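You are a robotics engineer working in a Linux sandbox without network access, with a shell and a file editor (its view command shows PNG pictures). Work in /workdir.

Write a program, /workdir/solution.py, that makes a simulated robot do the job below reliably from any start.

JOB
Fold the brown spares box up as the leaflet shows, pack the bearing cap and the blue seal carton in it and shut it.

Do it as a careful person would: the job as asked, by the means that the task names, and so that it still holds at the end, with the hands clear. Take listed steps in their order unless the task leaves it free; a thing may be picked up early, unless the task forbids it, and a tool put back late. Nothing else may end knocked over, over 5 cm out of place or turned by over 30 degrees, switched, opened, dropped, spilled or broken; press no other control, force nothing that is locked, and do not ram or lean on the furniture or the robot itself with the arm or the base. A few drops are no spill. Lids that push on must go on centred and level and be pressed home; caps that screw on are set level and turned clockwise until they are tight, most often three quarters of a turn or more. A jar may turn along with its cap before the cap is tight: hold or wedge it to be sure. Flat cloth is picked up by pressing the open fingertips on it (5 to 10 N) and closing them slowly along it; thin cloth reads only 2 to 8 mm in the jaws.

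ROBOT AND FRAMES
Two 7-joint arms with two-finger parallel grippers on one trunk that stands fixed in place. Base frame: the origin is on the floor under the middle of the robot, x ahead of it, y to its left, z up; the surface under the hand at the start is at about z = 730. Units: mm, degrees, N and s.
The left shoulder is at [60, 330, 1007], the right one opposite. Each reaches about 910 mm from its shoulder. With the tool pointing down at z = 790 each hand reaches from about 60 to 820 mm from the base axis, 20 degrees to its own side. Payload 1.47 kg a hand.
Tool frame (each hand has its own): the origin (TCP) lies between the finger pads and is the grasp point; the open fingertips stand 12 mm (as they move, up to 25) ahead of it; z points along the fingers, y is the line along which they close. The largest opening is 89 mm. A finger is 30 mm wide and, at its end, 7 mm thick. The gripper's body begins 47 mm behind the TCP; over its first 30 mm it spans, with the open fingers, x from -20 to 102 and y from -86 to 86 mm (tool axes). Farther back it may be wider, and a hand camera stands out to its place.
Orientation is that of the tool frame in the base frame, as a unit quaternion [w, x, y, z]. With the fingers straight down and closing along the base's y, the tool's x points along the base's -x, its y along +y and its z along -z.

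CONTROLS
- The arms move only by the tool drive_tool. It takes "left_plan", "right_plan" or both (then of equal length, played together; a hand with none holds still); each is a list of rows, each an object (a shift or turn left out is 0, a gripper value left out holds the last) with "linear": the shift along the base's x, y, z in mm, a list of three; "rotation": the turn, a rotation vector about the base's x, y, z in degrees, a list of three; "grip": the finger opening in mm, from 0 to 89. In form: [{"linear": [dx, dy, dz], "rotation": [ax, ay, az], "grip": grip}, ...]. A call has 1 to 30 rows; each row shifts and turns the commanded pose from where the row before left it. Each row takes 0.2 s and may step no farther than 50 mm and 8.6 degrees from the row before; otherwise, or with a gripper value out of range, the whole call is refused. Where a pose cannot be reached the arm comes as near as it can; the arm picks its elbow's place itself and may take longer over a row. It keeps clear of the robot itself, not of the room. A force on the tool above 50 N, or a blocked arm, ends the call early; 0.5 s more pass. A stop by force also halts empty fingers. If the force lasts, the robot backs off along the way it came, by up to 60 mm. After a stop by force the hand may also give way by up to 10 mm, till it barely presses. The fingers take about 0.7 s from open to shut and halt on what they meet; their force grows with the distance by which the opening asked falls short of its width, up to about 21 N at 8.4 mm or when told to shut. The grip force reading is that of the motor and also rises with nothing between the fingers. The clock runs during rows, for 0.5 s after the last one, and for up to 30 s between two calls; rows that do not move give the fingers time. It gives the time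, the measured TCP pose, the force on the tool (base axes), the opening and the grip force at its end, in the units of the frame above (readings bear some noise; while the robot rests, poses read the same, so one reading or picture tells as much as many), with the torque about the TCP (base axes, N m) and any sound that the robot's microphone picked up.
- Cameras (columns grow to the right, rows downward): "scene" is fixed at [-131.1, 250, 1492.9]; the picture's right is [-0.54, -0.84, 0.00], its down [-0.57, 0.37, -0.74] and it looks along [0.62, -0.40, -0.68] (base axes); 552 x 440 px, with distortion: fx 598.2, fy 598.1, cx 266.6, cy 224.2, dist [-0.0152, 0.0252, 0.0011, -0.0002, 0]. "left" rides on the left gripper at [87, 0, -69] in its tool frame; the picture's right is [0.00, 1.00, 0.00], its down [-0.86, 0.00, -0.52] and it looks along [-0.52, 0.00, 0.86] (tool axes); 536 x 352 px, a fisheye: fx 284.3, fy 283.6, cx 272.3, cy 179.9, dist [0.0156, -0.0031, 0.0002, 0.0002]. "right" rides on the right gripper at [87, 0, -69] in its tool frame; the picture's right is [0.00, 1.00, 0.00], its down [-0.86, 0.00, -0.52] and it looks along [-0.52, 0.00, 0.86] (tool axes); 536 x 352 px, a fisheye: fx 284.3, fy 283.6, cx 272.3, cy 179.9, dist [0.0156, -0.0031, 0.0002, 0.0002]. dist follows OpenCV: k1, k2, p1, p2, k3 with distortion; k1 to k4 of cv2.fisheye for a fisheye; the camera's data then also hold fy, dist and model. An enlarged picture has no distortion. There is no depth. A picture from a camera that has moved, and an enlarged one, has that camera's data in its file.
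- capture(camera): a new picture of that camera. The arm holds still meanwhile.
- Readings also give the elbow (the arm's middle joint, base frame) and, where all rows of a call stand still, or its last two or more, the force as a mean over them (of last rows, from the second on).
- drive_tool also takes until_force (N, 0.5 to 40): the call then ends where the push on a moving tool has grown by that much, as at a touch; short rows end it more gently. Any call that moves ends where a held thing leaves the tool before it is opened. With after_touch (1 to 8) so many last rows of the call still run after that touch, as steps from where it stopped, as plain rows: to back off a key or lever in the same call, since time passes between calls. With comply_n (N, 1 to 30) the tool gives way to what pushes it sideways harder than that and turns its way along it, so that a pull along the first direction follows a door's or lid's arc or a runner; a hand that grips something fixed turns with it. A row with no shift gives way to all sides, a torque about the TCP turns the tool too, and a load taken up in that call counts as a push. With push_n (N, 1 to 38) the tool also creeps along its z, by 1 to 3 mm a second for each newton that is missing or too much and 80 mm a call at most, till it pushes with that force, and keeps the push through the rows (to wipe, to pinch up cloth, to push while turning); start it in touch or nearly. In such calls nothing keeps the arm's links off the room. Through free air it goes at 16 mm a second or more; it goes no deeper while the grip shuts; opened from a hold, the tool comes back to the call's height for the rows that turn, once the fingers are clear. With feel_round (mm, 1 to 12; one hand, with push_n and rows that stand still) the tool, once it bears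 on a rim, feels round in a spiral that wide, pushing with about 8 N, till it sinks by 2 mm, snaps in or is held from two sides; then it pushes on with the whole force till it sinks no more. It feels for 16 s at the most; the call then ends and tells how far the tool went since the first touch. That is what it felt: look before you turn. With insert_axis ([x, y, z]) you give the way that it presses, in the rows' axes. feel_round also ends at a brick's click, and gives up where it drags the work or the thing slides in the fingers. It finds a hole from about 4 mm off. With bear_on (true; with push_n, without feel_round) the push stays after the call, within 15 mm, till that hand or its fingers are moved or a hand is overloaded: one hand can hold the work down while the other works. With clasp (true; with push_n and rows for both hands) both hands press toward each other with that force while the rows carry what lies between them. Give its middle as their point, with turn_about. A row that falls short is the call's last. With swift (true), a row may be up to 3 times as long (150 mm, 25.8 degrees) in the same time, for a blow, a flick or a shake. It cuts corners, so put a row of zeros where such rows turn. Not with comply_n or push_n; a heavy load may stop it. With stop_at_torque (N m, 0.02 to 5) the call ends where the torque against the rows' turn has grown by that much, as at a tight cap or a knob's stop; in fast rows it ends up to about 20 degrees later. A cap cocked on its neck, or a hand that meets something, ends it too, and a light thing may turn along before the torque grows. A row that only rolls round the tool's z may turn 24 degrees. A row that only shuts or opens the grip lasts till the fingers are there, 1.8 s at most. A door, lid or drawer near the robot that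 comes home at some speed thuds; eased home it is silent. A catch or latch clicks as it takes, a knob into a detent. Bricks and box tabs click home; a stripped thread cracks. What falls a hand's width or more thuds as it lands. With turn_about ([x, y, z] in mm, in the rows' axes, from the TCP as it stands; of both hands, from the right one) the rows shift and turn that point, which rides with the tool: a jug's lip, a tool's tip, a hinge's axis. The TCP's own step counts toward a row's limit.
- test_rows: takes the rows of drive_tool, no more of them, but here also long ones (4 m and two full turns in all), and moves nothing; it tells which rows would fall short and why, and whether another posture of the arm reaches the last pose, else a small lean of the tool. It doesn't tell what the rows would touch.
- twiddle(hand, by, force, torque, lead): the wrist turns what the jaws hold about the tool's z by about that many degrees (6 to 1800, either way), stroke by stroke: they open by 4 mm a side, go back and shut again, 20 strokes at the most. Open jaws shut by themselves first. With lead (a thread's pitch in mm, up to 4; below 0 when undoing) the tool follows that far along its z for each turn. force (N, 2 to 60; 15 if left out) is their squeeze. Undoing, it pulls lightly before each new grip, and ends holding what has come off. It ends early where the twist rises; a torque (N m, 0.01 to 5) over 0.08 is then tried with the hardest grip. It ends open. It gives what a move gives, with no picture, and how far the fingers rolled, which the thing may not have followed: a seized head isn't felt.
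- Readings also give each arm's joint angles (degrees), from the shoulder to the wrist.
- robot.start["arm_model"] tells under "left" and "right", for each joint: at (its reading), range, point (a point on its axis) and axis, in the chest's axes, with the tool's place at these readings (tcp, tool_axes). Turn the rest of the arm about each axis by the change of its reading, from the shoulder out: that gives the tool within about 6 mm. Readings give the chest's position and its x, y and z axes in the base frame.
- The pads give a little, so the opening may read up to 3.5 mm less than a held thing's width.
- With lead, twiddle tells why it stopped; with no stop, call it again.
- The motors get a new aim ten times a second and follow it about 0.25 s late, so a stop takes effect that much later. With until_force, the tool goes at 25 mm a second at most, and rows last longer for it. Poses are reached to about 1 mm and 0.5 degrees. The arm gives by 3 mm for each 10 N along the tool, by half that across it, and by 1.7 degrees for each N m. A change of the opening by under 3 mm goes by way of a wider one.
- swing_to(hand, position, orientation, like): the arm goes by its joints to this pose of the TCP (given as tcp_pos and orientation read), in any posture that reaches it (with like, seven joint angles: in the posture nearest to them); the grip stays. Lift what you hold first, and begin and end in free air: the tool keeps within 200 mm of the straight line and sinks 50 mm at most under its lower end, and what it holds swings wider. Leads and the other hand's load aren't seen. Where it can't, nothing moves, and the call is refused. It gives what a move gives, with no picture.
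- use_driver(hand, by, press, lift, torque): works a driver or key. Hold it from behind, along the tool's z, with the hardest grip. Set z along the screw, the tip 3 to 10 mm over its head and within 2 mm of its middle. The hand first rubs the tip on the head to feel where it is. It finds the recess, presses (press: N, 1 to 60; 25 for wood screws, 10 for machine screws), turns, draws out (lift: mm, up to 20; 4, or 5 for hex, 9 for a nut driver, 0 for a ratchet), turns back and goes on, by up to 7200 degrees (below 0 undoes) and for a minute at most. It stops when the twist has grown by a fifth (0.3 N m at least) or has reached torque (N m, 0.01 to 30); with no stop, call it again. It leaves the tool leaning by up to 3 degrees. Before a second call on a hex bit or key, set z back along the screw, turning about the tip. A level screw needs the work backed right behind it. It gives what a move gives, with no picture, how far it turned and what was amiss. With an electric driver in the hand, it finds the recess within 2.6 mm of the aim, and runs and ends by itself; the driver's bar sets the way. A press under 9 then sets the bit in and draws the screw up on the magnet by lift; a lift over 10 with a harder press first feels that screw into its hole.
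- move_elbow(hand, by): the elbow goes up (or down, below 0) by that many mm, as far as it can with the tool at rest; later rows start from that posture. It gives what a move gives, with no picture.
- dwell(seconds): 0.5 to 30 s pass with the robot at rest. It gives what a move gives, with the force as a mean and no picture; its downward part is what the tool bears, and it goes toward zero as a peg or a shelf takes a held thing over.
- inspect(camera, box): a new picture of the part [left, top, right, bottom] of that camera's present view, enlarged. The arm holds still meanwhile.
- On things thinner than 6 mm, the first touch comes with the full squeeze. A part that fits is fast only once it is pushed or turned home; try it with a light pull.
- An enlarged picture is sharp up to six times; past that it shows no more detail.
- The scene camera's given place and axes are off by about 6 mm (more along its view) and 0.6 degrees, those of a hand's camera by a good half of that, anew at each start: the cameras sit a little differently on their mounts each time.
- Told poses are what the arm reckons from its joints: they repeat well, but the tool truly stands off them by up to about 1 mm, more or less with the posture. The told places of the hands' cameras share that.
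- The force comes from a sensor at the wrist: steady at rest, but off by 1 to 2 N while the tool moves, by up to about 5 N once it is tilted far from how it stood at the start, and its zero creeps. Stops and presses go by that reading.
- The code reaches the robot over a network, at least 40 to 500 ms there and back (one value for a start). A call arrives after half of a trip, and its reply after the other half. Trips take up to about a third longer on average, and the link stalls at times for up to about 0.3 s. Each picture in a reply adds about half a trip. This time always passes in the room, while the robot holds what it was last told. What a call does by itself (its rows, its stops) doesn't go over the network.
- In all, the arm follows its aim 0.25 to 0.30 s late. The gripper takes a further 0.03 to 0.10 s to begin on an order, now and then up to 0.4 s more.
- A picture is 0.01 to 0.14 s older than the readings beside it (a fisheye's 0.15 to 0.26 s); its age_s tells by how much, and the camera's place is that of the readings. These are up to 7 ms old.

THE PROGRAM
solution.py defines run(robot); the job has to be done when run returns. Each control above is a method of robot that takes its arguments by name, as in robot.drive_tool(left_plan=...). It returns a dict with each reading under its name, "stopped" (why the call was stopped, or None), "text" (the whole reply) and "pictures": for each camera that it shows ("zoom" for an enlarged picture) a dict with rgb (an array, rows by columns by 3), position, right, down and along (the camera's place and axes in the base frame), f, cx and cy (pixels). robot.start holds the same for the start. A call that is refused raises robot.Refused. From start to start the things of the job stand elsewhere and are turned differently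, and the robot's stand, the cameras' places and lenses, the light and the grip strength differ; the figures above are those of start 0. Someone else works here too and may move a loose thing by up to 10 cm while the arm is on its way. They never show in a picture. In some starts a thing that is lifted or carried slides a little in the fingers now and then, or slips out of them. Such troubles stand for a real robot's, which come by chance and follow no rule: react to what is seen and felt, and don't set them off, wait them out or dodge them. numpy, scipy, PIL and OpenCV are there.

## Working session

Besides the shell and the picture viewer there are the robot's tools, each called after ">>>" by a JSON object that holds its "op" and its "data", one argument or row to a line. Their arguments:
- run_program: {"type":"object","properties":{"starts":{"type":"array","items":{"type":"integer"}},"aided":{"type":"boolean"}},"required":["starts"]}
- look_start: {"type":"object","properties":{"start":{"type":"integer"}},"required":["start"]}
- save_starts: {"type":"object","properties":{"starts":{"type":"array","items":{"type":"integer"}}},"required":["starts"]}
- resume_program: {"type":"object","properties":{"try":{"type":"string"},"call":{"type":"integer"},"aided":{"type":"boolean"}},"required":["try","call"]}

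Start 0 reads:
clock: 0.0
left_tcp_pos: [449.9, 109.1, 1042.3]
left_orientation: [0.0, 0.0, 1.0, 0.0]
left_force: [0.0, 0.0, 0.0]
left_ft_torque: [0.0, 0.0, 0.0]
left_gripper_width: 88.9
left_grasp_force: 0.1
left_joint angles: [32.3, -6.1, -2.6, 111.2, -0.3, 74.9, -150.2]
left_elbow: [79.0, 320.9, 1304.1]
right_tcp_pos: [466.4, -363.7, 966.7]
right_orientation: [0.0, 0.0, 1.0, 0.0]
right_force: [0.0, 0.0, 0.0]
right_ft_torque: [0.0, 0.0, 0.0]
right_gripper_width: 88.9
right_grasp_force: 0.1
right_joint angles: [75.3, -38.4, -67.1, 127.0, -36.6, 73.8, -154.7]
right_elbow: [65.0, -502.9, 1249.1]
chest position: [-0.1, -0.1, 1007.0]
chest axes: [[1.0, 0.0004, 0.0], [-0.0004, 1.0, 0.0], [0.0, 0.0, 1.0]]
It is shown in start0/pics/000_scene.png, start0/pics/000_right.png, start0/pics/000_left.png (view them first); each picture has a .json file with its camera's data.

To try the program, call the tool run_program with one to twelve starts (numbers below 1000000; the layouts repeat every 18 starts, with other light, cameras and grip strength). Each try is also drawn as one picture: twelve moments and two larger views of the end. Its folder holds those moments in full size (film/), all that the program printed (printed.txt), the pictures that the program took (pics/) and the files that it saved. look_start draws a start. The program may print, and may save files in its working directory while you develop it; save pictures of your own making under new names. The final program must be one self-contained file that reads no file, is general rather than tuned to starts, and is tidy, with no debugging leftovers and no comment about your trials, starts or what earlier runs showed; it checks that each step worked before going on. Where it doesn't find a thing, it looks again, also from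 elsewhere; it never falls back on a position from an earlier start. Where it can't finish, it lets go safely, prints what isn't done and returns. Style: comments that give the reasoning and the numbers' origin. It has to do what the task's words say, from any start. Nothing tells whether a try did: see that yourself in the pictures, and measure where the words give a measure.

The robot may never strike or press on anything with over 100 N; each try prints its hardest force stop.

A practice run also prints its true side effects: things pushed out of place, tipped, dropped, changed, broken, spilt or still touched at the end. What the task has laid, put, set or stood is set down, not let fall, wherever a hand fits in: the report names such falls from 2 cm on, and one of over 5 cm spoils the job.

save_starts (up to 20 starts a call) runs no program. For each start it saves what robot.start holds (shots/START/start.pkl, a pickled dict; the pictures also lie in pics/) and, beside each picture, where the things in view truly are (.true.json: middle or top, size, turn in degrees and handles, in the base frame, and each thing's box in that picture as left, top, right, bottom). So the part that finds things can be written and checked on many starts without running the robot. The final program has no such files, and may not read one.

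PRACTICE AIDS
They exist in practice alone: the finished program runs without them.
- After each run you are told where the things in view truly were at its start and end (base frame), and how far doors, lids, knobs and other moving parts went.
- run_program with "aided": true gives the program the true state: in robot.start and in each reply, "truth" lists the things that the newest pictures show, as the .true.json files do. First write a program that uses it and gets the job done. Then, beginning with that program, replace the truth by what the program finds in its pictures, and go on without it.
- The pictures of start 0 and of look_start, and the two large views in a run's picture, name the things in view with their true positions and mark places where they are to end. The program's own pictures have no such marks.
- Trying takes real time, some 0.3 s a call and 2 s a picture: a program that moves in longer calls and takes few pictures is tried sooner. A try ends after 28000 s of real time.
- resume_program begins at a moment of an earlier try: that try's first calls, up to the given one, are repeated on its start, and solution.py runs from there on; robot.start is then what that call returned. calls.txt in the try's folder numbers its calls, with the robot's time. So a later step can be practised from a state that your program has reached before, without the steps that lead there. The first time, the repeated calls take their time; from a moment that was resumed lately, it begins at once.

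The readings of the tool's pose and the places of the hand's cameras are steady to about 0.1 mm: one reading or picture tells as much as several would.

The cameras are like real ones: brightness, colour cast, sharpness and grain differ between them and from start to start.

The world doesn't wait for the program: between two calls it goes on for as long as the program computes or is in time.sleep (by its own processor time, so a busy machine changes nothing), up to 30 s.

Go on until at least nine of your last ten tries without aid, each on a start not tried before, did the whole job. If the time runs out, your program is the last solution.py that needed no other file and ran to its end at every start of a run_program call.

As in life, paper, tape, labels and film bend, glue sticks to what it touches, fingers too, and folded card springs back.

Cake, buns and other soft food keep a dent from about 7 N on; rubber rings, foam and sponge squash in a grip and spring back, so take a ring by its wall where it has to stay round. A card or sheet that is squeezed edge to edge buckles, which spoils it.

```bash
cd /workdir; ls -laR . | head -50; for f in start0/pics/*.json; do echo $f; cat $f; echo; done; nproc; free -g; python3 --version
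```

```text
.:
total 16
drwxr-xr-x  4 agent agent 4096 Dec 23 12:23 .
drwxr-xr-x 22 root  root  4096 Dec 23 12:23 ..
drwxr-xr-x  2 agent agent 4096 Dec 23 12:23 pics
drwxr-xr-x  3 agent agent 4096 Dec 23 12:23 start0

./pics:
total 8
drwxr-xr-x 2 agent agent 4096 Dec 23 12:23 .
drwxr-xr-x 4 agent agent 4096 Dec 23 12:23 ..

./start0:
total 12
drwxr-xr-x 3 agent agent 4096 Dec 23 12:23 .
drwxr-xr-x 4 agent agent 4096 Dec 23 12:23 ..
drwxr-xr-x 2 agent agent 4096 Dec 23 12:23 pics

./start0/pics:
total 952
drwxr-xr-x 2 agent agent   4096 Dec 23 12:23 .
drwxr-xr-x 3 agent agent   4096 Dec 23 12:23 ..
-rw-r--r-- 1 agent agent    267 Jan  1  1970 000_left.json
-rw-r--r-- 1 agent agent 257397 Jan  1  1970 000_left.png
-rw-r--r-- 1 agent agent    268 Jan  1  1970 000_right.json
-rw-r--r-- 1 agent agent 283779 Jan  1  1970 000_right.png
-rw-r--r-- 1 agent agent    275 Jan  1  1970 000_scene.json
-rw-r--r-- 1 agent agent 409166 Jan  1  1970 000_scene.png
start0/pics/000_left.json
{"position": [362.9, 109.3, 1110.9], "right": [-0.0025, 1.0, 0.0001], "down": [0.8567, 0.002, 0.5159], "along": [0.5159, 0.0014, -0.8567], "f": 284.3, "cx": 272.3, "cy": 179.9, "fy": 283.6, "dist": [0.0156, -0.0031, 0.0002, 0.0002], "model": "fisheye", "age_s": 0.18}
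start0/pics/000_right.json
{"position": [380.2, -363.1, 1037.1], "right": [-0.0021, 1.0, -0.0003], "down": [0.8566, 0.002, 0.516], "along": [0.516, 0.0008, -0.8566], "f": 284.3, "cx": 272.3, "cy": 179.9, "fy": 283.6, "dist": [0.0156, -0.0031, 0.0002, 0.0002], "model": "fisheye", "age_s": 0.206}
start0/pics/000_scene.json
{"position": [-131.1, 250.0, 1492.9], "right": [-0.539, -0.8423, 0.0], "down": [-0.5708, 0.3653, -0.7354], "along": [0.6194, -0.3964, -0.6777], "f": 598.2, "cx": 266.6, "cy": 224.2, "fy": 598.1, "dist": [-0.0152, 0.0252, 0.0011, -0.0002, 0], "model": "radial", "age_s": 0.08}
2
               total        used        free      shared  buff/cache   available
Mem:               3           0           3           0           0           3
Swap:              0           0           0
Python 3.13.15
```

View /workdir/start0/pics/000_scene.png

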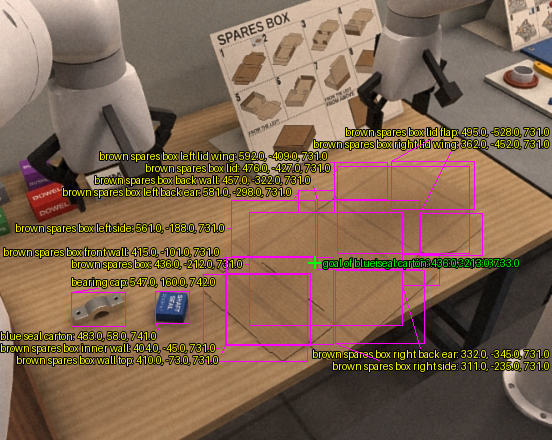

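View /workdir/start0/pics/000_right.png

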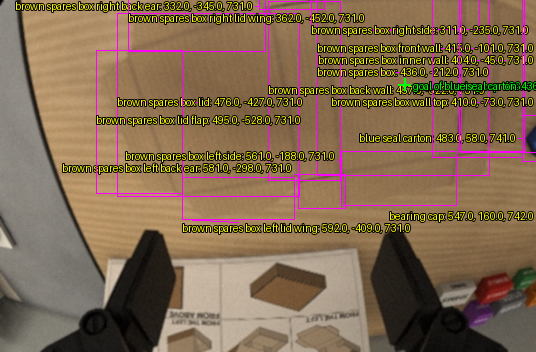

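View /workdir/start0/pics/000_left.png

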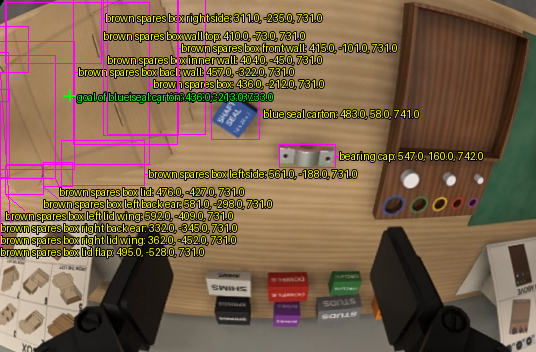

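>>> {"op": "save_starts", "data": {
  "starts": [0,1,2,3,4,5,6,7,8,9,10,11,12,13,14,15,16,17]
}}

```text
shots/0: start.pkl, pics/000_scene.true.json, pics/000_right.true.json, pics/000_left.true.json
shots/1: start.pkl, pics/000_scene.true.json, pics/000_right.true.json, pics/000_left.true.json
shots/2: start.pkl, pics/000_scene.true.json, pics/000_right.true.json, pics/000_left.true.json
shots/3: start.pkl, pics/000_scene.true.json, pics/000_right.true.json, pics/000_left.true.json
shots/4: start.pkl, pics/000_scene.true.json, pics/000_right.true.json, pics/000_left.true.json
shots/5: start.pkl, pics/000_scene.true.json, pics/000_right.true.json, pics/000_left.true.json
shots/6: start.pkl, pics/000_scene.true.json, pics/000_right.true.json, pics/000_left.true.json
shots/7: start.pkl, pics/000_scene.true.json, pics/000_right.true.json, pics/000_left.true.json
shots/8: start.pkl, pics/000_scene.true.json, pics/000_right.true.json, pics/000_left.true.json
shots/9: start.pkl, pics/000_scene.true.json, pics/000_right.true.json, pics/000_left.true.json
shots/10: start.pkl, pics/000_scene.true.json, pics/000_right.true.json, pics/000_left.true.json
shots/11: start.pkl, pics/000_scene.true.json, pics/000_right.true.json, pics/000_left.true.json
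shots/12: start.pkl, pics/000_scene.true.json, pics/000_right.true.json, pics/000_left.true.json
shots/13: start.pkl, pics/000_scene.true.json, pics/000_right.true.json, pics/000_left.true.json
shots/14: start.pkl, pics/000_scene.true.json, pics/000_right.true.json, pics/000_left.true.json
shots/15: start.pkl, pics/000_scene.true.json, pics/000_right.true.json, pics/000_left.true.json
shots/16: start.pkl, pics/000_scene.true.json, pics/000_right.true.json, pics/000_left.true.json
shots/17: start.pkl, pics/000_scene.true.json, pics/000_right.true.json, pics/000_left.true.json
```

```bash
cd /workdir; ls -la shots/0 shots/0/pics; cat shots/0/pics/000_scene.true.json; python3 -c "
import pickle
d=pickle.load(open('shots/0/start.pkl','rb'))
for k,v in d.items():
    if k=='pictures':
        for c,p in v.items(): print(c,{a:(b.shape if hasattr(b,'shape') and a=='rgb' else b) for a,b in p.items()})
    else: print(k,v)
"; pip list 2>/dev/null
```

```text
shots/0:
total 1836
drwxr-xr-x  3 agent agent    4096 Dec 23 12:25 .
drwxr-xr-x 20 agent agent    4096 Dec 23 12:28 ..
drwxr-xr-x  2 agent agent    4096 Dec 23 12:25 pics
-rw-r--r--  1 agent agent 1865646 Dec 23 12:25 start.pkl

shots/0/pics:
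total 908
drwxr-xr-x 2 agent agent   4096 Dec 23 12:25 .
drwxr-xr-x 3 agent agent   4096 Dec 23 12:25 ..
-rw-r--r-- 1 agent agent    267 Jan  1  1970 000_left.json
-rw-r--r-- 1 agent agent 229312 Jan  1  1970 000_left.png
-rw-r--r-- 1 agent agent   3499 Jan  1  1970 000_left.true.json
-rw-r--r-- 1 agent agent    268 Jan  1  1970 000_right.json
-rw-r--r-- 1 agent agent 264354 Jan  1  1970 000_right.png
-rw-r--r-- 1 agent agent   3521 Jan  1  1970 000_right.true.json
-rw-r--r-- 1 agent agent    275 Jan  1  1970 000_scene.json
-rw-r--r-- 1 agent agent 398315 Jan  1  1970 000_scene.png
-rw-r--r-- 1 agent agent   3530 Jan  1  1970 000_scene.true.json
{"time_s": 0.0, "things": [{"name": "brown spares box", "centre": [436.0, -212.0, 731.0], "size": [203.0, 173.0, 3.0], "yaw": -169.0, "tilt": 0, "foot_top_z": [730.0, 733.0], "box": [249, 212, 402, 325]}, {"name": "bearing cap", "centre": [547.0, 160.0, 742.0], "size": [80.0, 24.0, 24.0], "yaw": 86.0, "tilt": 0, "foot_top_z": [730.0, 754.0], "box": [71, 292, 125, 326]}, {"name": "brown spares box inside", "top": [436.0, -213.0, 733.0], "size": [176.0, 136.0], "yaw": -169.0}, {"name": "blue seal carton", "centre": [483.0, 58.0, 741.0], "size": [45.0, 45.0, 22.0], "yaw": 143.0, "tilt": 0, "foot_top_z": [730.0, 752.0], "box": [155, 291, 189, 323]}, {"name": "brown spares box back wall", "centre": [457.0, -322.0, 731.0], "moves": "turns", "axis": [-0.98, -0.18, 0.0], "pivot": [452.0, -297.0, 731.0], "now": -0.0, "shut_open": [90.0, 0.0], "box": [317, 200, 419, 269]}, {"name": "brown spares box lid", "centre": [476.0, -427.0, 731.0], "moves": "turns", "axis": [-0.98, -0.18, 0.0], "pivot": [461.0, -347.0, 731.0], "now": 0.0, "shut_open": [90.0, 0.0], "box": [337, 166, 469, 253]}, {"name": "brown spares box left back ear", "centre": [581.0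, -298.0, 731.0], "handles": [[575.0, -322.0, 731.0]], "moves": "turns", "axis": [-0.98, -0.18, 0.0], "pivot": [577.0, -270.0, 731.0], "now": 0.0, "shut_open": [90.0, 0.0], "box": [298, 190, 334, 212]}, {"name": "brown spares box left lid wing", "centre": [592.0, -409.0, 731.0], "handles": [[609.0, -418.0, 731.0]], "moves": "turns", "axis": [0.18, -0.98, 0.0], "pivot": [572.0, -409.0, 731.0], "now": 0.0, "shut_open": [90.0, 0.0], "box": [334, 162, 387, 199]}, {"name": "brown spares box right back ear", "centre": [332.0, -345.0, 731.0], "handles": [[340.0, -366.0, 731.0]], "moves": "turns", "axis": [-0.98, -0.18, 0.0], "pivot": [326.0, -317.0, 731.0], "now": 0.0, "shut_open": [90.0, 0.0], "box": [402, 254, 439, 285]}, {"name": "brown spares box right lid wing", "centre": [362.0, -452.0, 731.0], "handles": [[349.0, -466.0, 731.0]], "moves": "turns", "axis": [-0.18, 0.98, 0.0], "pivot": [381.0, -445.0, 731.0], "now": 0.0, "shut_open": [90.0, 0.0], "box": [420, 213, 482, 255]}, {"name": "brown spares box lid flap", "centre": [495.0, -528.0, 731.0], "handles": [[498.0, -542.0, 731.0]], "moves": "turns", "axis": [-0.98, -0.18, 0.0], "pivot": [491.0, -507.0, 731.0], "now": 0.0, "shut_open": [90.0, 0.0], "box": [391, 161, 474, 209]}, {"name": "brown spares box left side", "centre": [561.0, -188.0, 731.0], "moves": "turns", "axis": [0.18, -0.98, 0.0], "pivot": [536.0, -193.0, 731.0], "now": 0.0, "shut_open": [90.0, 0.0], "box": [231, 200, 315, 256]}, {"name": "brown spares box right side", "centre": [311.0, -235.0, 731.0], "moves": "turns", "axis": [-0.18, 0.98, 0.0], "pivot": [336.0, -230.0, 731.0], "now": 0.0, "shut_open": [90.0, 0.0], "box": [335, 270, 424, 343]}, {"name": "brown spares box inner wall", "centre": [404.0, -45.0, 731.0], "handles": [[401.0, -28.0, 731.0]], "moves":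 "turns", "axis": [0.98, 0.18, 0.0], "pivot": [409.0, -70.0, 731.0], "now": -0.0, "shut_open": [90.0, 0.0], "box": [203, 274, 307, 361]}, {"name": "brown spares box front wall", "centre": [415.0, -101.0, 731.0], "moves": "turns", "axis": [0.98, 0.18, 0.0], "pivot": [420.0, -127.0, 731.0], "now": -0.0, "shut_open": [90.0, 0.0], "box": [226, 257, 333, 344]}, {"name": "brown spares box wall top", "centre": [410.0, -73.0, 731.0], "moves": "turns", "axis": [0.98, 0.18, 0.0], "pivot": [410.0, -76.0, 731.0], "now": -0.0, "shut_open": [90.0, 0.0], "box": [225, 273, 310, 345]}]}stopped None
text clock: 0.0
left_tcp_pos: [449.9, 109.1, 1042.3]
left_orientation: [0.0, 0.0, 1.0, 0.0]
left_force: [0.0, 0.0, 0.0]
left_ft_torque: [0.0, 0.0, 0.0]
left_gripper_width: 88.9
left_grasp_force: 0.1
left_joint angles: [32.3, -6.1, -2.6, 111.2, -0.3, 74.9, -150.2]
left_elbow: [79.0, 320.9, 1304.1]
right_tcp_pos: [466.4, -363.7, 966.7]
right_orientation: [0.0, 0.0, 1.0, 0.0]
right_force: [0.0, 0.0, 0.0]
right_ft_torque: [0.0, 0.0, 0.0]
right_gripper_width: 88.9
right_grasp_force: 0.1
right_joint angles: [75.3, -38.4, -67.1, 127.0, -36.6, 73.8, -154.7]
right_elbow: [65.0, -502.9, 1249.1]
chest position: [-0.1, -0.1, 1007.0]
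chest axes: [[1.0, 0.0004, 0.0], [-0.0004, 1.0, 0.0], [0.0, 0.0, 1.0]]
clock 0.0
left_tcp_pos [449.9, 109.1, 1042.3]
left_orientation [0.0, 0.0, 1.0, 0.0]
left_force [0.0, 0.0, 0.0]
left_ft_torque [0.0, 0.0, 0.0]
left_gripper_width 88.9
left_grasp_force 0.1
left_joint angles [32.3, -6.1, -2.6, 111.2, -0.3, 74.9, -150.2]
left_elbow [79.0, 320.9, 1304.1]
right_tcp_pos [466.4, -363.7, 966.7]
right_orientation [0.0, 0.0, 1.0, 0.0]
right_force [0.0, 0.0, 0.0]
right_ft_torque [0.0, 0.0, 0.0]
right_gripper_width 88.9
right_grasp_force 0.1
right_joint angles [75.3, -38.4, -67.1, 127.0, -36.6, 73.8, -154.7]
right_elbow [65.0, -502.9, 1249.1]
chest position [-0.1, -0.1, 1007.0]
chest axes [[1.0, 0.0004, 0.0], [-0.0004, 1.0, 0.0], [0.0, 0.0, 1.0]]
scene {'position': array([-131.1,  250. , 1492.9]), 'right': array([-0.539 , -0.8423,  0.    ]), 'down': array([-0.5708,  0.3653, -0.7354]), 'along': array([ 0.6194, -0.3964, -0.6777]), 'f': 598.2, 'cx': 266.6, 'cy': 224.2, 'fy': 598.1, 'dist': array([-0.0152,  0.0252,  0.0011, -0.0002,  0.    ]), 'model': 'radial', 'age_s': 0.08, 'rgb': (440, 552, 3)}
right {'position': array([ 380.2, -363.1, 1037.1]), 'right': array([-2.1e-03,  1.0e+00, -3.0e-04]), 'down': array([0.8566, 0.002 , 0.516 ]), 'along': array([ 5.160e-01,  8.000e-04, -8.566e-01]), 'f': 284.3, 'cx': 272.3, 'cy': 179.9, 'fy': 283.6, 'dist': array([ 0.0156, -0.0031,  0.0002,  0.0002]), 'model': 'fisheye', 'age_s': 0.206, 'rgb': (352, 536, 3)}
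left {'position': array([ 362.9,  109.3, 1110.9]), 'right': array([-2.5e-03,  1.0e+00,  1.0e-04]), 'down': array([0.8567, 0.002 , 0.5159]), 'along': array([ 0.5159,  0.0014, -0.8567]), 'f': 284.3, 'cx': 272.3, 'cy': 179.9, 'fy': 283.6, 'dist': array([ 0.0156, -0.0031,  0.0002,  0.0002]), 'model': 'fisheye', 'age_s': 0.18, 'rgb': (352, 536, 3)}
arm_model {'left': {'at': [32.32, -6.05, -2.62, 111.2, -0.29, 74.85, -150.18], 'range': [[-175.0, 175.0], [-116.0, 118.0], [-175.0, 175.0], [-3.0, 181.0], [-175.0, 175.0], [-95.0, 178.0], [-175.0, 175.0]], 'point': [[60.0, 330.0, 0.0], [60.0, 330.0, 0.0], [33.9, 346.5, 291.4], [79.2, 320.7, 296.9], [383.9, 146.7, 282.2], [383.9, 146.7, 282.2], [449.9, 108.9, 185.1]], 'axis': [[0.0, 0.0, -1.0], [0.5346, 0.8451, 0.0], [0.0891, -0.0564, -0.9944], [0.4957, 0.8685, -0.0048], [-0.8377, 0.4795, 0.2614], [0.4969, 0.8678, 0.0001], [0.0001, -0.0002, 1.0]], 'slides': [False, False, False, False, False, False, False], 'tcp': [449.8, 109.0, 35.3], 'tool_axes': [[-1.0, -0.0005, 0.0001], [-0.0005, 1.0, 0.0002], [-0.0001, 0.0002, -1.0]]}, 'right': {'at': [75.31, -38.35, -67.09, 127.01, -36.56, 73.79, -154.68], 'range': [[-175.0, 175.0], [-116.0, 118.0], [-175.0, 175.0], [-3.0, 181.0], [-175.0, 175.0], [-95.0, 178.0], [-175.0, 175.0]], 'point': [[60.0, -330.0, 0.0], [60.0, -330.0, 0.0], [13.9, -505.9, 229.8], [64.7, -502.6, 242.4], [397.5, -396.3, 206.6], [397.5, -396.3, 206.6], [466.2, -363.8, 109.6]], 'axis': [[0.0, 0.0, 1.0], [-0.9673, 0.2535, 0.0], [-0.1573, -0.6003, 0.7842], [-0.1934, 0.7974, 0.5716], [0.868, 0.4106, -0.2792], [-0.4277, 0.9039, -0.0004], [0.0001, -0.0004, -1.0]], 'slides': [False, False, False, False, False, False, False], 'tcp': [466.2, -363.9, -40.2], 'tool_axes': [[-1.0, 0.0, -0.0001], [0.0, 1.0, -0.0004], [0.0001, -0.0004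, -1.0]]}}
```

```bash
cd /workdir; mkdir -p tmp; python3 -c "
from PIL import Image
import numpy as np
for k in range(3):
    W=Image.new('RGB',(552*3,440*2))
    for i in range(6):
        W.paste(Image.open(f'shots/{k*6+i}/pics/000_scene.png'),(552*(i%3),440*(i//3)))
    W.save(f'tmp/sc{k}.png')
"
python3 -c "
import json
for s in range(18):
    d={}
    for c in ['scene','left','right']:
        for t in json.load(open(f'/workdir/shots/{s}/pics/000_{c}.true.json'))['things']: d[t['name']]=t
    print(s, [(n[:10],d[n]['centre'],d[n]['size'],d[n]['yaw']) for n in d if n in ('brown spares box','bearing cap','blue seal carton')], [n for n in d if not n.startswith('brown') and n not in('bearing cap','blue seal carton')], len(d))
"
```

```text
0 [('brown spar', [436.0, -212.0, 731.0], [203.0, 173.0, 3.0], -169.0), ('bearing ca', [547.0, 160.0, 742.0], [80.0, 24.0, 24.0], 86.0), ('blue seal ', [483.0, 58.0, 741.0], [45.0, 45.0, 22.0], 143.0)] [] 16
1 [('brown spar', [540.0, -25.0, 731.0], [203.0, 173.0, 3.0], 174.0), ('bearing ca', [662.0, 188.0, 742.0], [80.0, 24.0, 24.0], 14.0), ('blue seal ', [652.0, 337.0, 741.0], [45.0, 45.0, 22.0], -46.0)] ['gauge caddy'] 16
2 [('brown spar', [635.0, -262.0, 731.0], [203.0, 173.0, 3.0], -174.0), ('bearing ca', [608.0, -2.0, 742.0], [80.0, 24.0, 24.0], 86.0), ('blue seal ', [569.0, 83.0, 741.0], [45.0, 45.0, 22.0], -101.0)] ['gauge caddy'] 14
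3 [('brown spar', [455.0, -123.0, 731.0], [203.0, 173.0, 3.0], -163.0), ('bearing ca', [527.0, 169.0, 742.0], [80.0, 24.0, 24.0], 110.0), ('blue seal ', [343.0, 176.0, 741.0], [45.0, 45.0, 22.0], -13.0)] [] 16
4 [('brown spar', [442.0, -197.0, 731.0], [203.0, 173.0, 3.0], -167.0), ('bearing ca', [553.0, 180.0, 742.0], [80.0, 24.0, 24.0], -140.0), ('blue seal ', [403.0, 141.0, 741.0], [45.0, 45.0, 22.0], -109.0)] ['leaflet'] 16
5 [('brown spar', [462.0, -151.0, 731.0], [203.0, 173.0, 3.0], 173.0), ('bearing ca', [540.0, 170.0, 742.0], [80.0, 24.0, 24.0], -7.0), ('blue seal ', [665.0, 44.0, 741.0], [45.0, 45.0, 22.0], -91.0)] ['leaflet'] 16
6 [('brown spar', [417.0, -201.0, 731.0], [203.0, 173.0, 3.0], 154.0), ('bearing ca', [450.0, 87.0, 742.0], [80.0, 24.0, 24.0], 171.0), ('blue seal ', [295.0, 138.0, 741.0], [45.0, 45.0, 22.0], -139.0)] ['leaflet'] 16
7 [('brown spar', [475.0, -197.0, 732.0], [203.0, 173.0, 3.0], 136.0), ('bearing ca', [375.0, 50.0, 742.0], [80.0, 24.0, 24.0], -161.0), ('blue seal ', [414.0, 161.0, 741.0], [45.0, 45.0, 22.0], -178.0)] ['red stock carton', 'leaflet'] 16
8 [('brown spar', [497.0, -330.0, 731.0], [203.0, 173.0, 3.0], 166.0), ('bearing ca', [537.0, 137.0, 742.0], [80.0, 24.0, 24.0], -169.0), ('blue seal ', [450.0, -36.0, 741.0], [45.0, 45.0, 22.0], 121.0)] [] 16
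9 [('brown spar', [441.0, -4.0, 731.0], [203.0, 173.0, 3.0], 171.0), ('bearing ca', [689.0, 107.0, 742.0], [80.0, 24.0, 24.0], -1.0), ('blue seal ', [508.0, 283.0, 741.0], [45.0, 45.0, 22.0], 109.0)] [] 16
10 [('brown spar', [487.0, -113.0, 731.0], [203.0, 173.0, 3.0], -170.0), ('bearing ca', [611.0, 147.0, 742.0], [80.0, 24.0, 24.0], 136.0), ('blue seal ', [368.0, 161.0, 741.0], [45.0, 45.0, 22.0], 124.0)] [] 16
11 [('brown spar', [407.0, -27.0, 731.0], [203.0, 173.0, 3.0], -163.0), ('bearing ca', [320.0, 314.0, 742.0], [80.0, 24.0, 24.0], -68.0), ('blue seal ', [435.0, 273.0, 741.0], [45.0, 45.0, 22.0], 122.0)] ['leaflet', 'gauge caddy'] 16
12 [('brown spar', [567.0, -110.0, 731.0], [203.0, 173.0, 3.0], 164.0), ('bearing ca', [501.0, 120.0, 742.0], [80.0, 24.0, 24.0], 4.0), ('blue seal ', [395.0, 47.0, 741.0], [45.0, 45.0, 22.0], 103.0)] ['leaflet'] 16
13 [('brown spar', [508.0, -164.0, 731.0], [203.0, 173.0, 3.0], -171.0), ('bearing ca', [677.0, 141.0, 742.0], [80.0, 24.0, 24.0], -42.0), ('blue seal ', [515.0, 129.0, 741.0], [45.0, 45.0, 22.0], 132.0)] [] 16
14 [('brown spar', [493.0, -146.0, 731.0], [203.0, 173.0, 3.0], 175.0), ('bearing ca', [739.0, 85.0, 742.0], [80.0, 24.0, 24.0], 129.0), ('blue seal ', [572.0, 98.0, 741.0], [45.0, 45.0, 22.0], -179.0)] ['gauge caddy'] 16
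15 [('brown spar', [495.0, -163.0, 731.0], [203.0, 173.0, 3.0], 148.0), ('bearing ca', [672.0, 158.0, 742.0], [80.0, 24.0, 24.0], 31.0), ('blue seal ', [544.0, 105.0, 741.0], [45.0, 45.0, 22.0], 155.0)] ['leaflet', 'gauge caddy'] 16
16 [('brown spar', [520.0, -34.0, 731.0], [203.0, 173.0, 3.0], 175.0), ('bearing ca', [403.0, 305.0, 742.0], [80.0, 24.0, 24.0], -150.0), ('blue seal ', [596.0, 217.0, 741.0], [45.0, 45.0, 22.0], 127.0)] [] 16
17 [('brown spar', [382.0, -170.0, 731.0], [203.0, 173.0, 3.0], -163.0), ('bearing ca', [592.0, -7.0, 742.0], [80.0, 24.0, 24.0], 80.0), ('blue seal ', [376.0, 94.0, 741.0], [45.0, 45.0, 22.0], 24.0)] ['gauge caddy'] 16
```

View /workdir/tmp/sc0.png

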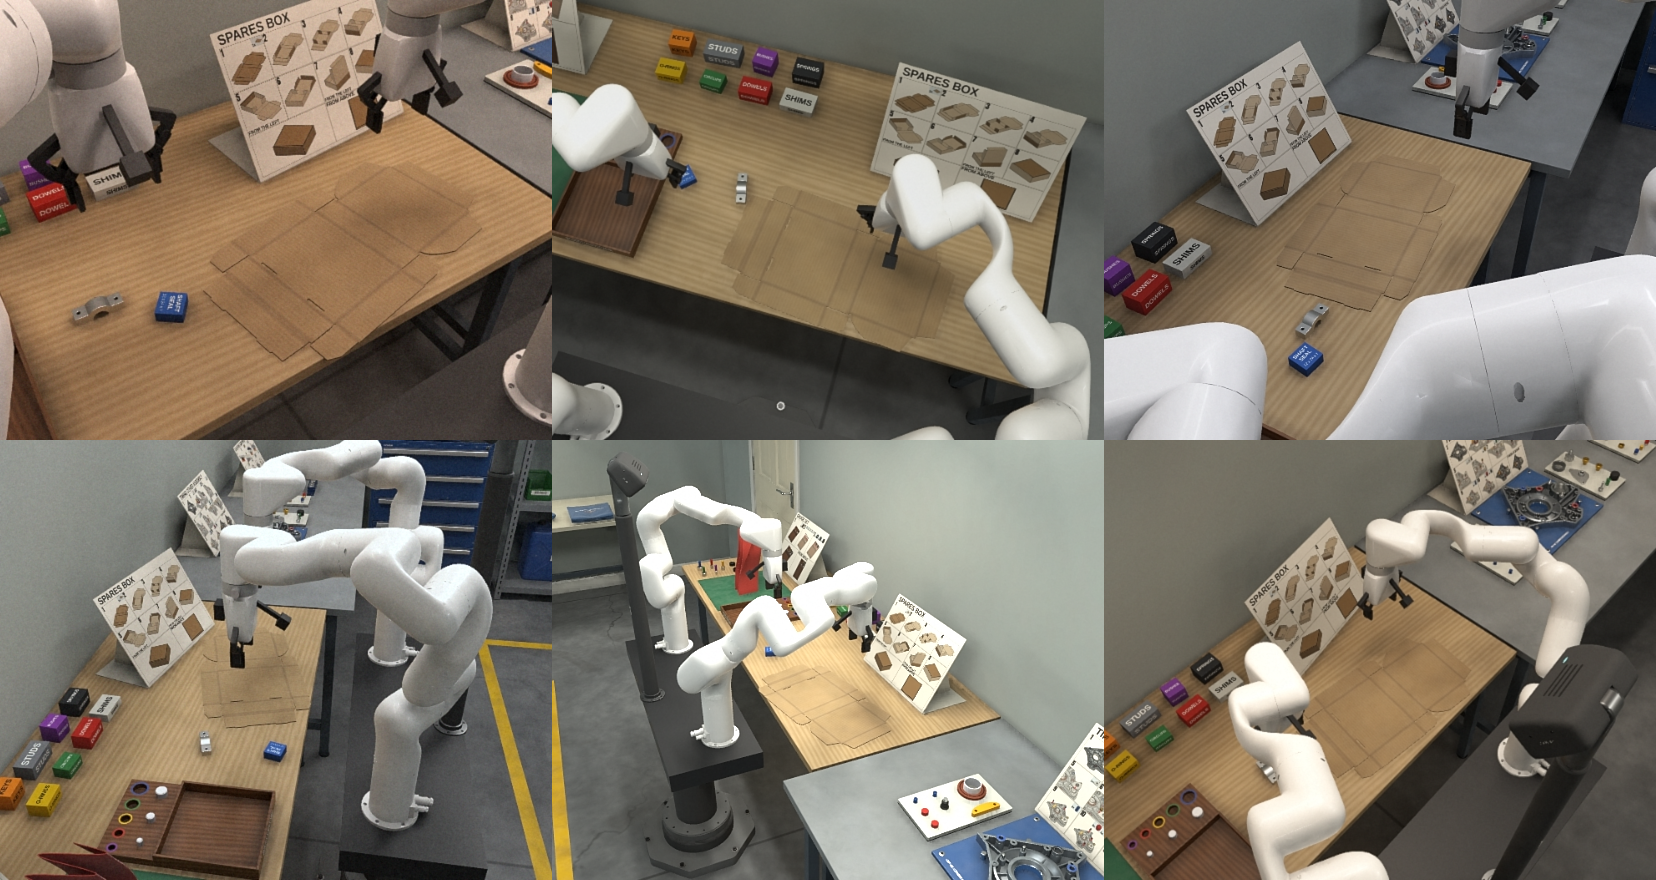

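View /workdir/tmp/sc1.png

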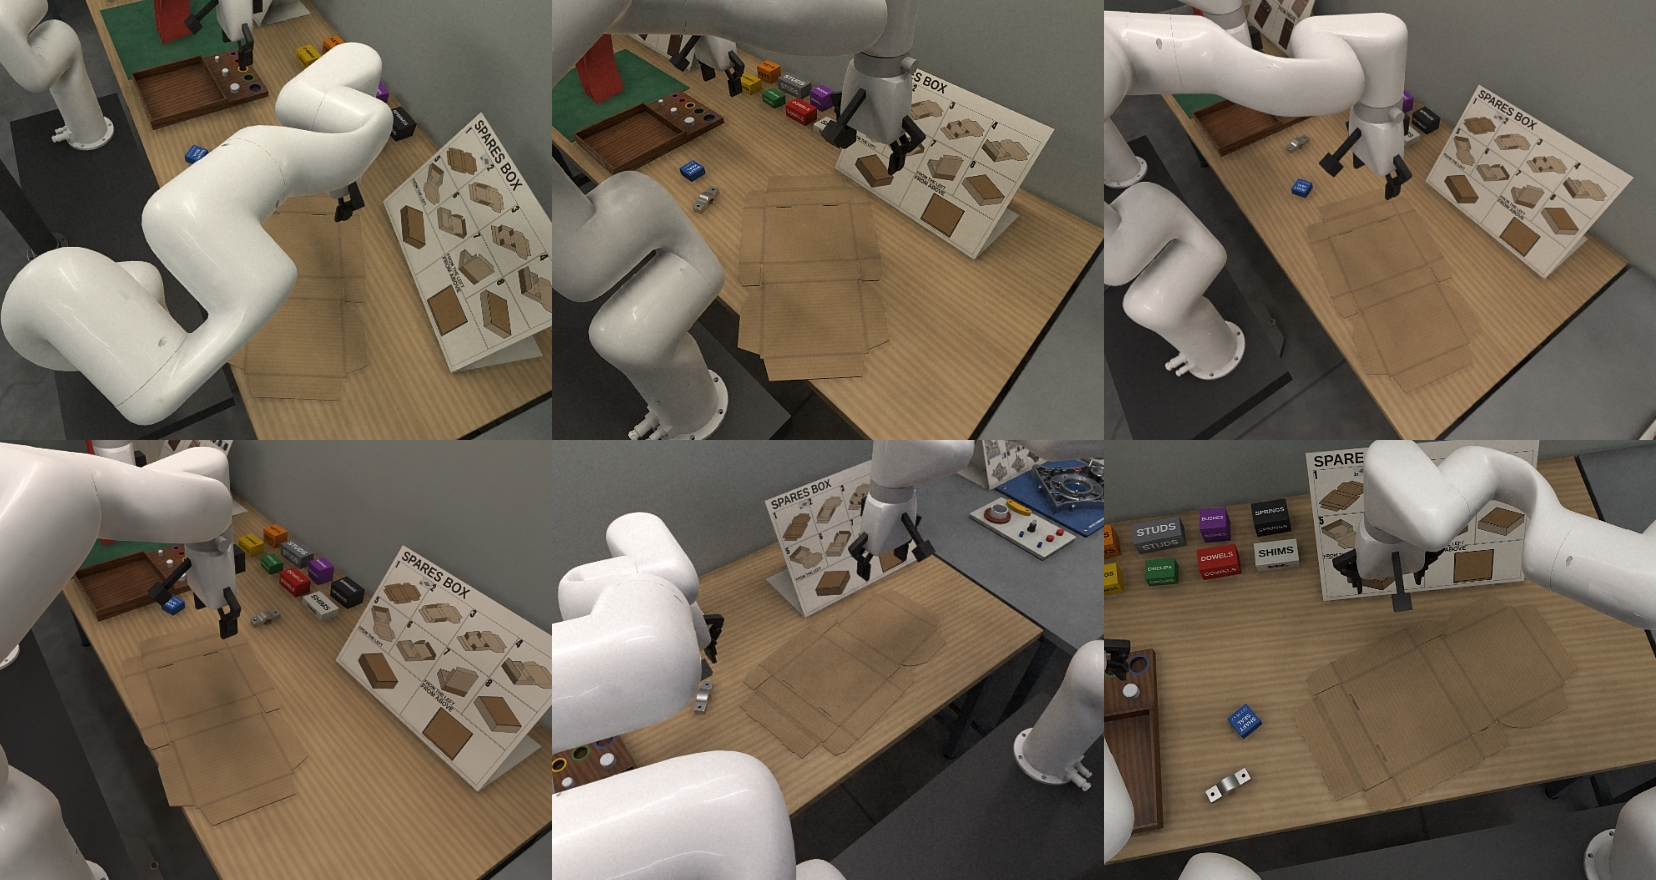

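View /workdir/tmp/sc2.png

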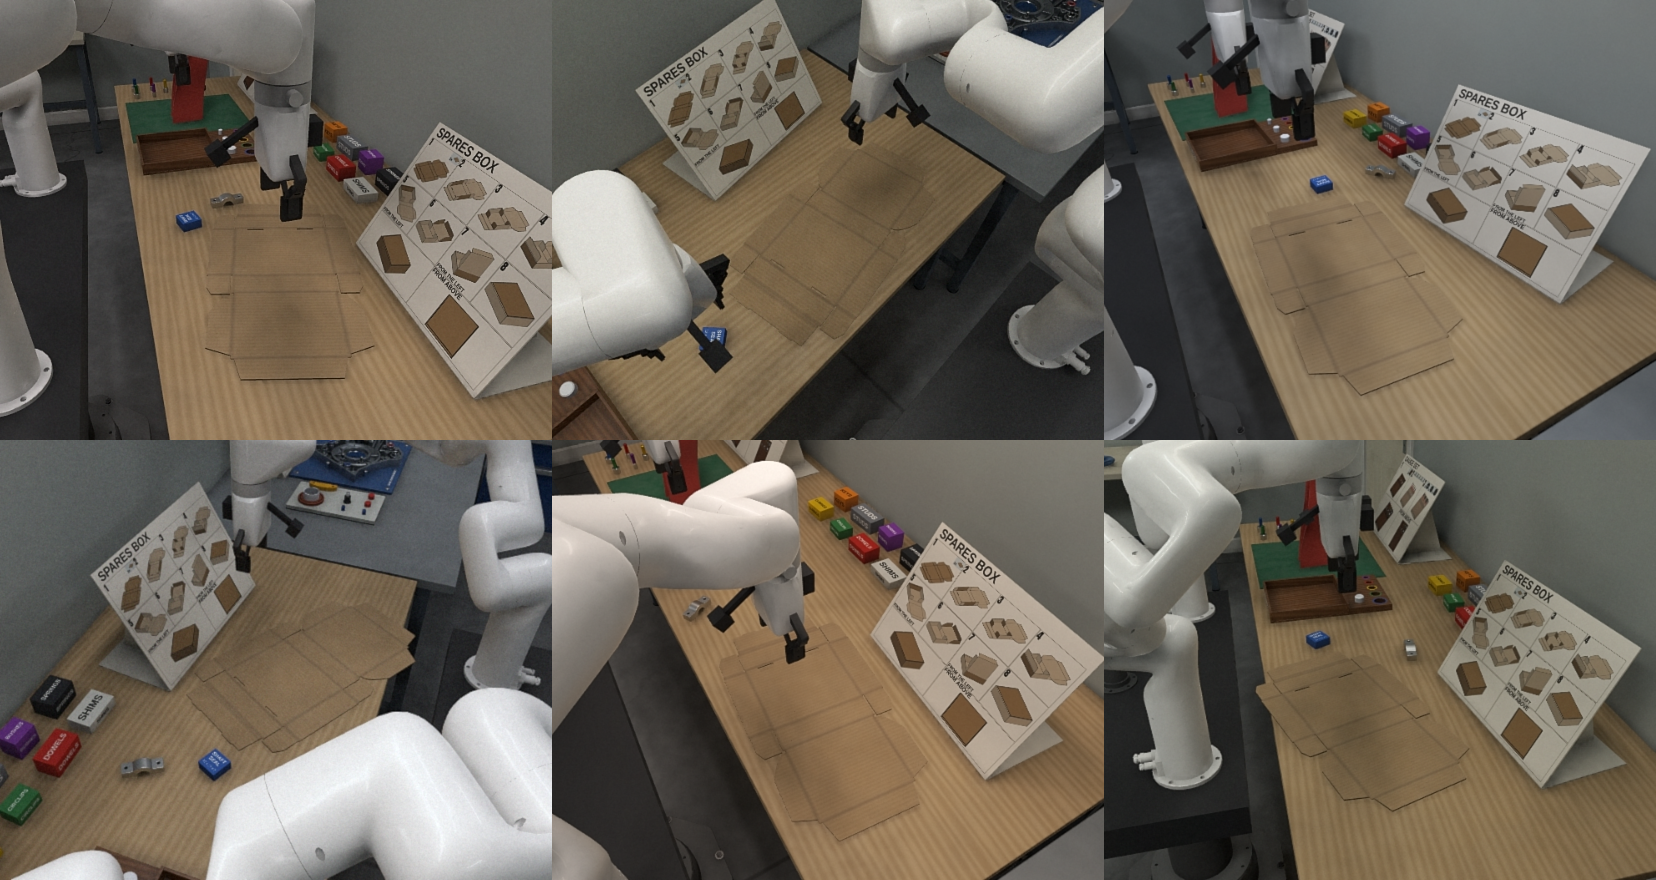

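```bash
cd /workdir; cat > solution.py <<'EOF'
import numpy as np, os, sys
from scipy.spatial.transform import Rotation as Rot
def run(robot):
    print(os.getcwd(), os.listdir('.'), sys.path, os.path.exists('/workdir/tmp'))
    print([m for m in dir(robot) if not m.startswith('_')])
    print(robot.start.get('truth'))
    r = robot.inspect(camera='scene', box=[300,70,552,310])
    print(r['text'])
    for b in [[330,90,420,180],[400,110,490,200],[460,130,550,220],[310,140,400,230],[370,150,460,240],[440,180,530,270],[300,170,420,290]]:
        r = robot.inspect(camera='scene', box=b)
    print({k:v for k,v in r['pictures']['zoom'].items() if k!='rgb'}, r['pictures']['zoom']['rgb'].shape)
    r = robot.capture(camera='right')
    r = robot.drive_tool(right_plan=[{'linear':[0,0,10]}])
    print(r['text']); print(r.keys(), r['pictures'].keys())
EOF
```

```text
(no output)
```

>>> {"op": "run_program", "data": {
  "starts": [14],
  "aided": true
}}

```text
start 14: the program ran to its end; ended at 4 s after 10 calls; force stops 0; side effects: none; picture: runs/002_start14/film.png
truly, at the start (base frame, mm): brown spares box middle [493.0, -146.0, 731.0], turned 175.0 degrees; bearing cap middle [739.0, 85.0, 742.0], turned 129.0 degrees; brown spares box inside top [493.0, -147.0, 733.0], turned 175.0 degrees; blue seal carton middle [572.0, 98.0, 741.0], turned -179.0 degrees; brown spares box inner wall middle [508.0, 23.0, 731.0], turned to -0.0 degrees (shut 90.0, open 0.0); brown spares box right back ear middle [357.0, -246.0, 731.0], turned to 0.0 degrees (shut 90.0, open 0.0); brown spares box right side middle [367.0, -135.0, 731.0], turned to 0.0 degrees (shut 90.0, open 0.0); brown spares box back wall middle [484.0, -258.0, 731.0], turned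 to -0.0 degrees (shut 90.0, open 0.0); brown spares box wall top middle [506.0, -5.0, 731.0], turned to -0.0 degrees (shut 90.0, open 0.0); brown spares box right front ear middle [377.0, -23.0, 731.0], turned to -0.0 degrees (shut 90.0, open 0.0); brown spares box front wall middle [503.0, -34.0, 731.0], turned to -0.0 degrees (shut 90.0, open 0.0); brown spares box right lid wing middle [358.0, -357.0, 731.0], turned to 0.0 degrees (shut 90.0, open 0.0); brown spares box lid middle [474.0, -364.0, 731.0], turned to 0.0 degrees (shut 90.0, open 0.0); brown spares box left back ear middle [610.0, -268.0, 731.0], turned to 0.0 degrees (shut 90.0, open 0.0); brown spares box left side middle [620.0, -157.0, 731.0], turned to 0.0 degrees (shut 90.0, open 0.0); gauge caddy middle [490.0, 445.0, 748.0], turned -90.0 degrees
truly, at the end (base frame, mm): brown spares box middle [493.0, -146.0, 731.0], turned 175.0 degrees; bearing cap middle [739.0, 85.0, 742.0], turned 129.0 degrees; brown spares box inside top [493.0, -147.0, 733.0], turned 175.0 degrees; blue seal carton middle [572.0, 98.0, 741.0], turned -179.0 degrees; brown spares box inner wall middle [508.0, 23.0, 731.0], turned to -0.0 degrees (shut 90.0, open 0.0); brown spares box wall top middle [506.0, -5.0, 731.0], turned to -0.0 degrees (shut 90.0, open 0.0); brown spares box right back ear middle [357.0, -246.0, 731.0], turned to 0.0 degrees (shut 90.0, open 0.0); brown spares box right side middle [367.0, -135.0, 731.0], turned to 0.0 degrees (shut 90.0, open 0.0); brown spares box back wall middle [484.0, -258.0, 731.0], turned to -0.0 degrees (shut 90.0, open 0.0); brown spares box right front ear middle [377.0, -23.0, 731.0], turned to -0.0 degrees (shut 90.0, open 0.0); brown spares box front wall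 middle [503.0, -34.0, 731.0], turned to -0.0 degrees (shut 90.0, open 0.0); brown spares box right lid wing middle [358.0, -357.0, 731.0], turned to 0.0 degrees (shut 90.0, open 0.0); brown spares box lid middle [474.0, -364.0, 731.0], turned to 0.0 degrees (shut 90.0, open 0.0); gauge caddy middle [490.0, 445.0, 748.0], turned -90.0 degrees; brown spares box left back ear middle [610.0, -268.0, 731.0], turned to 0.0 degrees (shut 90.0, open 0.0); brown spares box left side middle [620.0, -157.0, 731.0], turned to 0.0 degrees (shut 90.0, open 0.0)
truly, parts that move: brown spares box inner wall turns from 90 (shut) to 0 (open) degrees: -0 at the start, -0 to -0 on the way, -0 at the end; brown spares box right back ear turns from 90 (shut) to 0 (open) degrees: 0 at the start, 0 to 0 on the way, 0 at the end; brown spares box right side turns from 90 (shut) to 0 (open) degrees: 0 at the start, 0 to 0 on the way, 0 at the end; brown spares box back wall turns from 90 (shut) to 0 (open) degrees: -0 at the start, -0 to -0 on the way, -0 at the end; brown spares box wall top turns from 90 (shut) to 0 (open) degrees: -0 at the start, -0 to -0 on the way, -0 at the end; brown spares box right front ear turns from 90 (shut) to 0 (open) degrees: -0 at the start, -0 to -0 on the way, -0 at the end; brown spares box front wall turns from 90 (shut) to 0 (open) degrees: -0 at the start, -0 to -0 on the way, -0 at the end; brown spares box right lid wing turns from 90 (shut) to 0 (open) degrees: 0 at the start, 0 to 0 on the way, 0 at the end
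'name': 'brown spares box right lid wing', 'centre': [358.0, -357.0, 731.0], 'handles': [[342.0, -368.0, 731.0]], 'moves': 'turns', 'axis': [0.09, 1.0, 0.0], 'pivot': [378.0, -356.0, 731.0], 'now': 0.0, 'shut_open': [90.0, 0.0]}, {'name': 'brown spares box lid', 'centre': [474.0, -364.0, 731.0], 'moves': 'turns', 'axis': [-1.0, 0.09, 0.0], 'pivot': [481.0, -283.0, 731.0], 'now': 0.0, 'shut_open': [90.0, 0.0]}, {'name': 'brown spares box left back ear', 'centre': [610.0, -268.0, 731.0], 'handles': [[598.0, -289.0, 731.0]], 'moves': 'turns', 'axis': [-1.0, 0.09, 0.0], 'pivot': [613.0, -240.0, 731.0], 'now': 0.0, 'shut_open': [90.0, 0.0]}, {'name': 'brown spares box left side', 'centre': [620.0, -157.0, 731.0], 'moves': 'turns', 'axis': [-0.09, -1.0, 0.0], 'pivot': [594.0, -155.0, 731.0], 'now': 0.0, 'shut_open': [90.0, 0.0]}, {'name': 'gauge caddy', 'centre': [490.0, 445.0, 748.0], 'size': [220.0, 345.0, 36.0], 'yaw': -90.0, 'tilt': 0, 'foot_top_z': [730.0, 766.0]}]
1.84 times; it has an f, cx and cy of its own
{'position': array([ 211. , -830.2, 1320. ]), 'right': array([ 0.8803, -0.4744,  0.    ]), 'down': array([-0.2775, -0.515 , -0.811 ]), 'along': array([ 0.3848,  0.7139, -0.585 ]), 'f': 1641.6, 'cx': -68.9, 'cy': 200.2, 'age_s': 0.118} (443, 552, 3)
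clock: 4.1
left_tcp_pos: [425.0, 183.9, 1001.4]
left_orientation: [0.0, -0.001, 1.0, 0.0]
left_force: [0.0, 0.2, 0.1]
left_ft_torque: [-0.02, 0.0, -0.01]
left_gripper_width: 88.8
left_grasp_force: 0.0
left_joint angles: [38.5, -16.4, -15.0, 127.5, -4.5, 68.5, -154.2]
left_elbow: [42.1, 362.0, 1301.9]
right_tcp_pos: [416.2, -201.7, 1063.2]
right_orientation: [0.001, -0.001, 1.0, 0.0]
right_force: [0.2, -0.3, 0.0]
right_ft_torque: [0.05, 0.03, 0.0]
right_gripper_width: 88.8
right_grasp_force: 0.0
right_joint angles: [80.6, -32.0, -46.5, 119.8, -22.8, 83.8, -138.8]
right_elbow: [76.9, -458.9, 1275.1]
right joints allow a turn about the tool's z of: [340.0, -80.0]
chest position: [-0.1, -0.1, 1006.9]
chest axes: [[1.0, 0.0, 0.0], [0.0, 1.0, 0.0], [0.0, 0.0, 1.0]]
dict_keys(['stopped', 'text', 'clock', 'left_tcp_pos', 'left_orientation', 'left_force', 'left_ft_torque', 'left_gripper_width', 'left_grasp_force', 'left_joint angles', 'left_elbow', 'right_tcp_pos', 'right_orientation', 'right_force', 'right_ft_torque', 'right_gripper_width', 'right_grasp_force', 'right_joint angles', 'right_elbow', "right joints allow a turn about the tool's z of", 'chest position', 'chest axes', 'truth', 'pictures']) dict_keys([])
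```

```bash
cd /workdir; ls -R runs | head -70; head -c 1200 runs/002_start14/printed.txt; cat runs/002_start14/calls.txt; python3 -c "
from PIL import Image
import glob
fs=sorted(glob.glob('runs/002_start14/pics/*zoom.png'))
print(fs)
W=Image.new('RGB',(552*3,560*3))
for i,f in enumerate(fs):
    im=Image.open(f); print(im.size); W.paste(im,(552*(i%3),560*(i//3)))
W.save('tmp/a.png')
"
```

```text
runs:
002_start14

runs/002_start14:
calls.txt
film
film.png
pics
printed.txt
solution.py

runs/002_start14/film:
00_0s.png
01_0s.png
02_0s.png
03_0s.png
04_0s.png
05_0s.png
06_4s.png
07_4s.png
08_4s.png
09_4s.png
10_4s.png
11_4s.png

runs/002_start14/pics:
000_left.json
000_left.png
000_right.json
000_right.png
000_scene.json
000_scene.png
001_zoom.json
001_zoom.png
002_zoom.json
002_zoom.png
003_zoom.json
003_zoom.png
004_zoom.json
004_zoom.png
005_zoom.json
005_zoom.png
006_zoom.json
006_zoom.png
007_zoom.json
007_zoom.png
008_zoom.json
008_zoom.png
009_right.json
009_right.png
['Refused', 'start']
[{'name': 'brown spares box', 'centre': [493.0, -146.0, 731.0], 'size': [203.0, 173.0, 3.0], 'yaw': 175.0, 'tilt': 0, 'foot_top_z': [730.0, 733.0]}, {'name': 'bearing cap', 'centre': [739.0, 85.0, 742.0], 'size': [80.0, 24.0, 24.0], 'yaw': 129.0, 'tilt': 0, 'foot_top_z': [730.0, 754.0]}, {'name': 'brown spares box inside', 'top': [493.0, -147.0, 733.0], 'size': [176.0, 136.0], 'yaw': 175.0}, {'name': 'blue seal carton', 'centre': [572.0, 98.0, 741.0], 'size': [45.0, 45.0, 22.0], 'yaw': -179.0, 'tilt': 0, 'foot_top_z': [730.0, 752.0]}, {'name': 'brown spares box inner wall', 'centre': [508.0, 23.0, 731.0], 'handles': [[510.0, 40.0, 731.0]], 'moves': 'turns', 'axis': [1.0, -0.09, 0.0], 'pivot': [506.0,1 0.1 s inspect
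2 0.5 s inspect
3 0.9 s inspect
4 1.2 s inspect
5 1.6 s inspect
6 2.0 s inspect
7 2.3 s inspect
8 2.7 s inspect
9 3.0 s capture
10 4.1 s drive_tool
['runs/002_start14/pics/001_zoom.png', 'runs/002_start14/pics/002_zoom.png', 'runs/002_start14/pics/003_zoom.png', 'runs/002_start14/pics/004_zoom.png', 'runs/002_start14/pics/005_zoom.png', 'runs/002_start14/pics/006_zoom.png', 'runs/002_start14/pics/007_zoom.png', 'runs/002_start14/pics/008_zoom.png']
(552, 443)
(552, 443)
(552, 443)
(552, 443)
(552, 443)
(552, 443)
(552, 443)
(552, 443)
```

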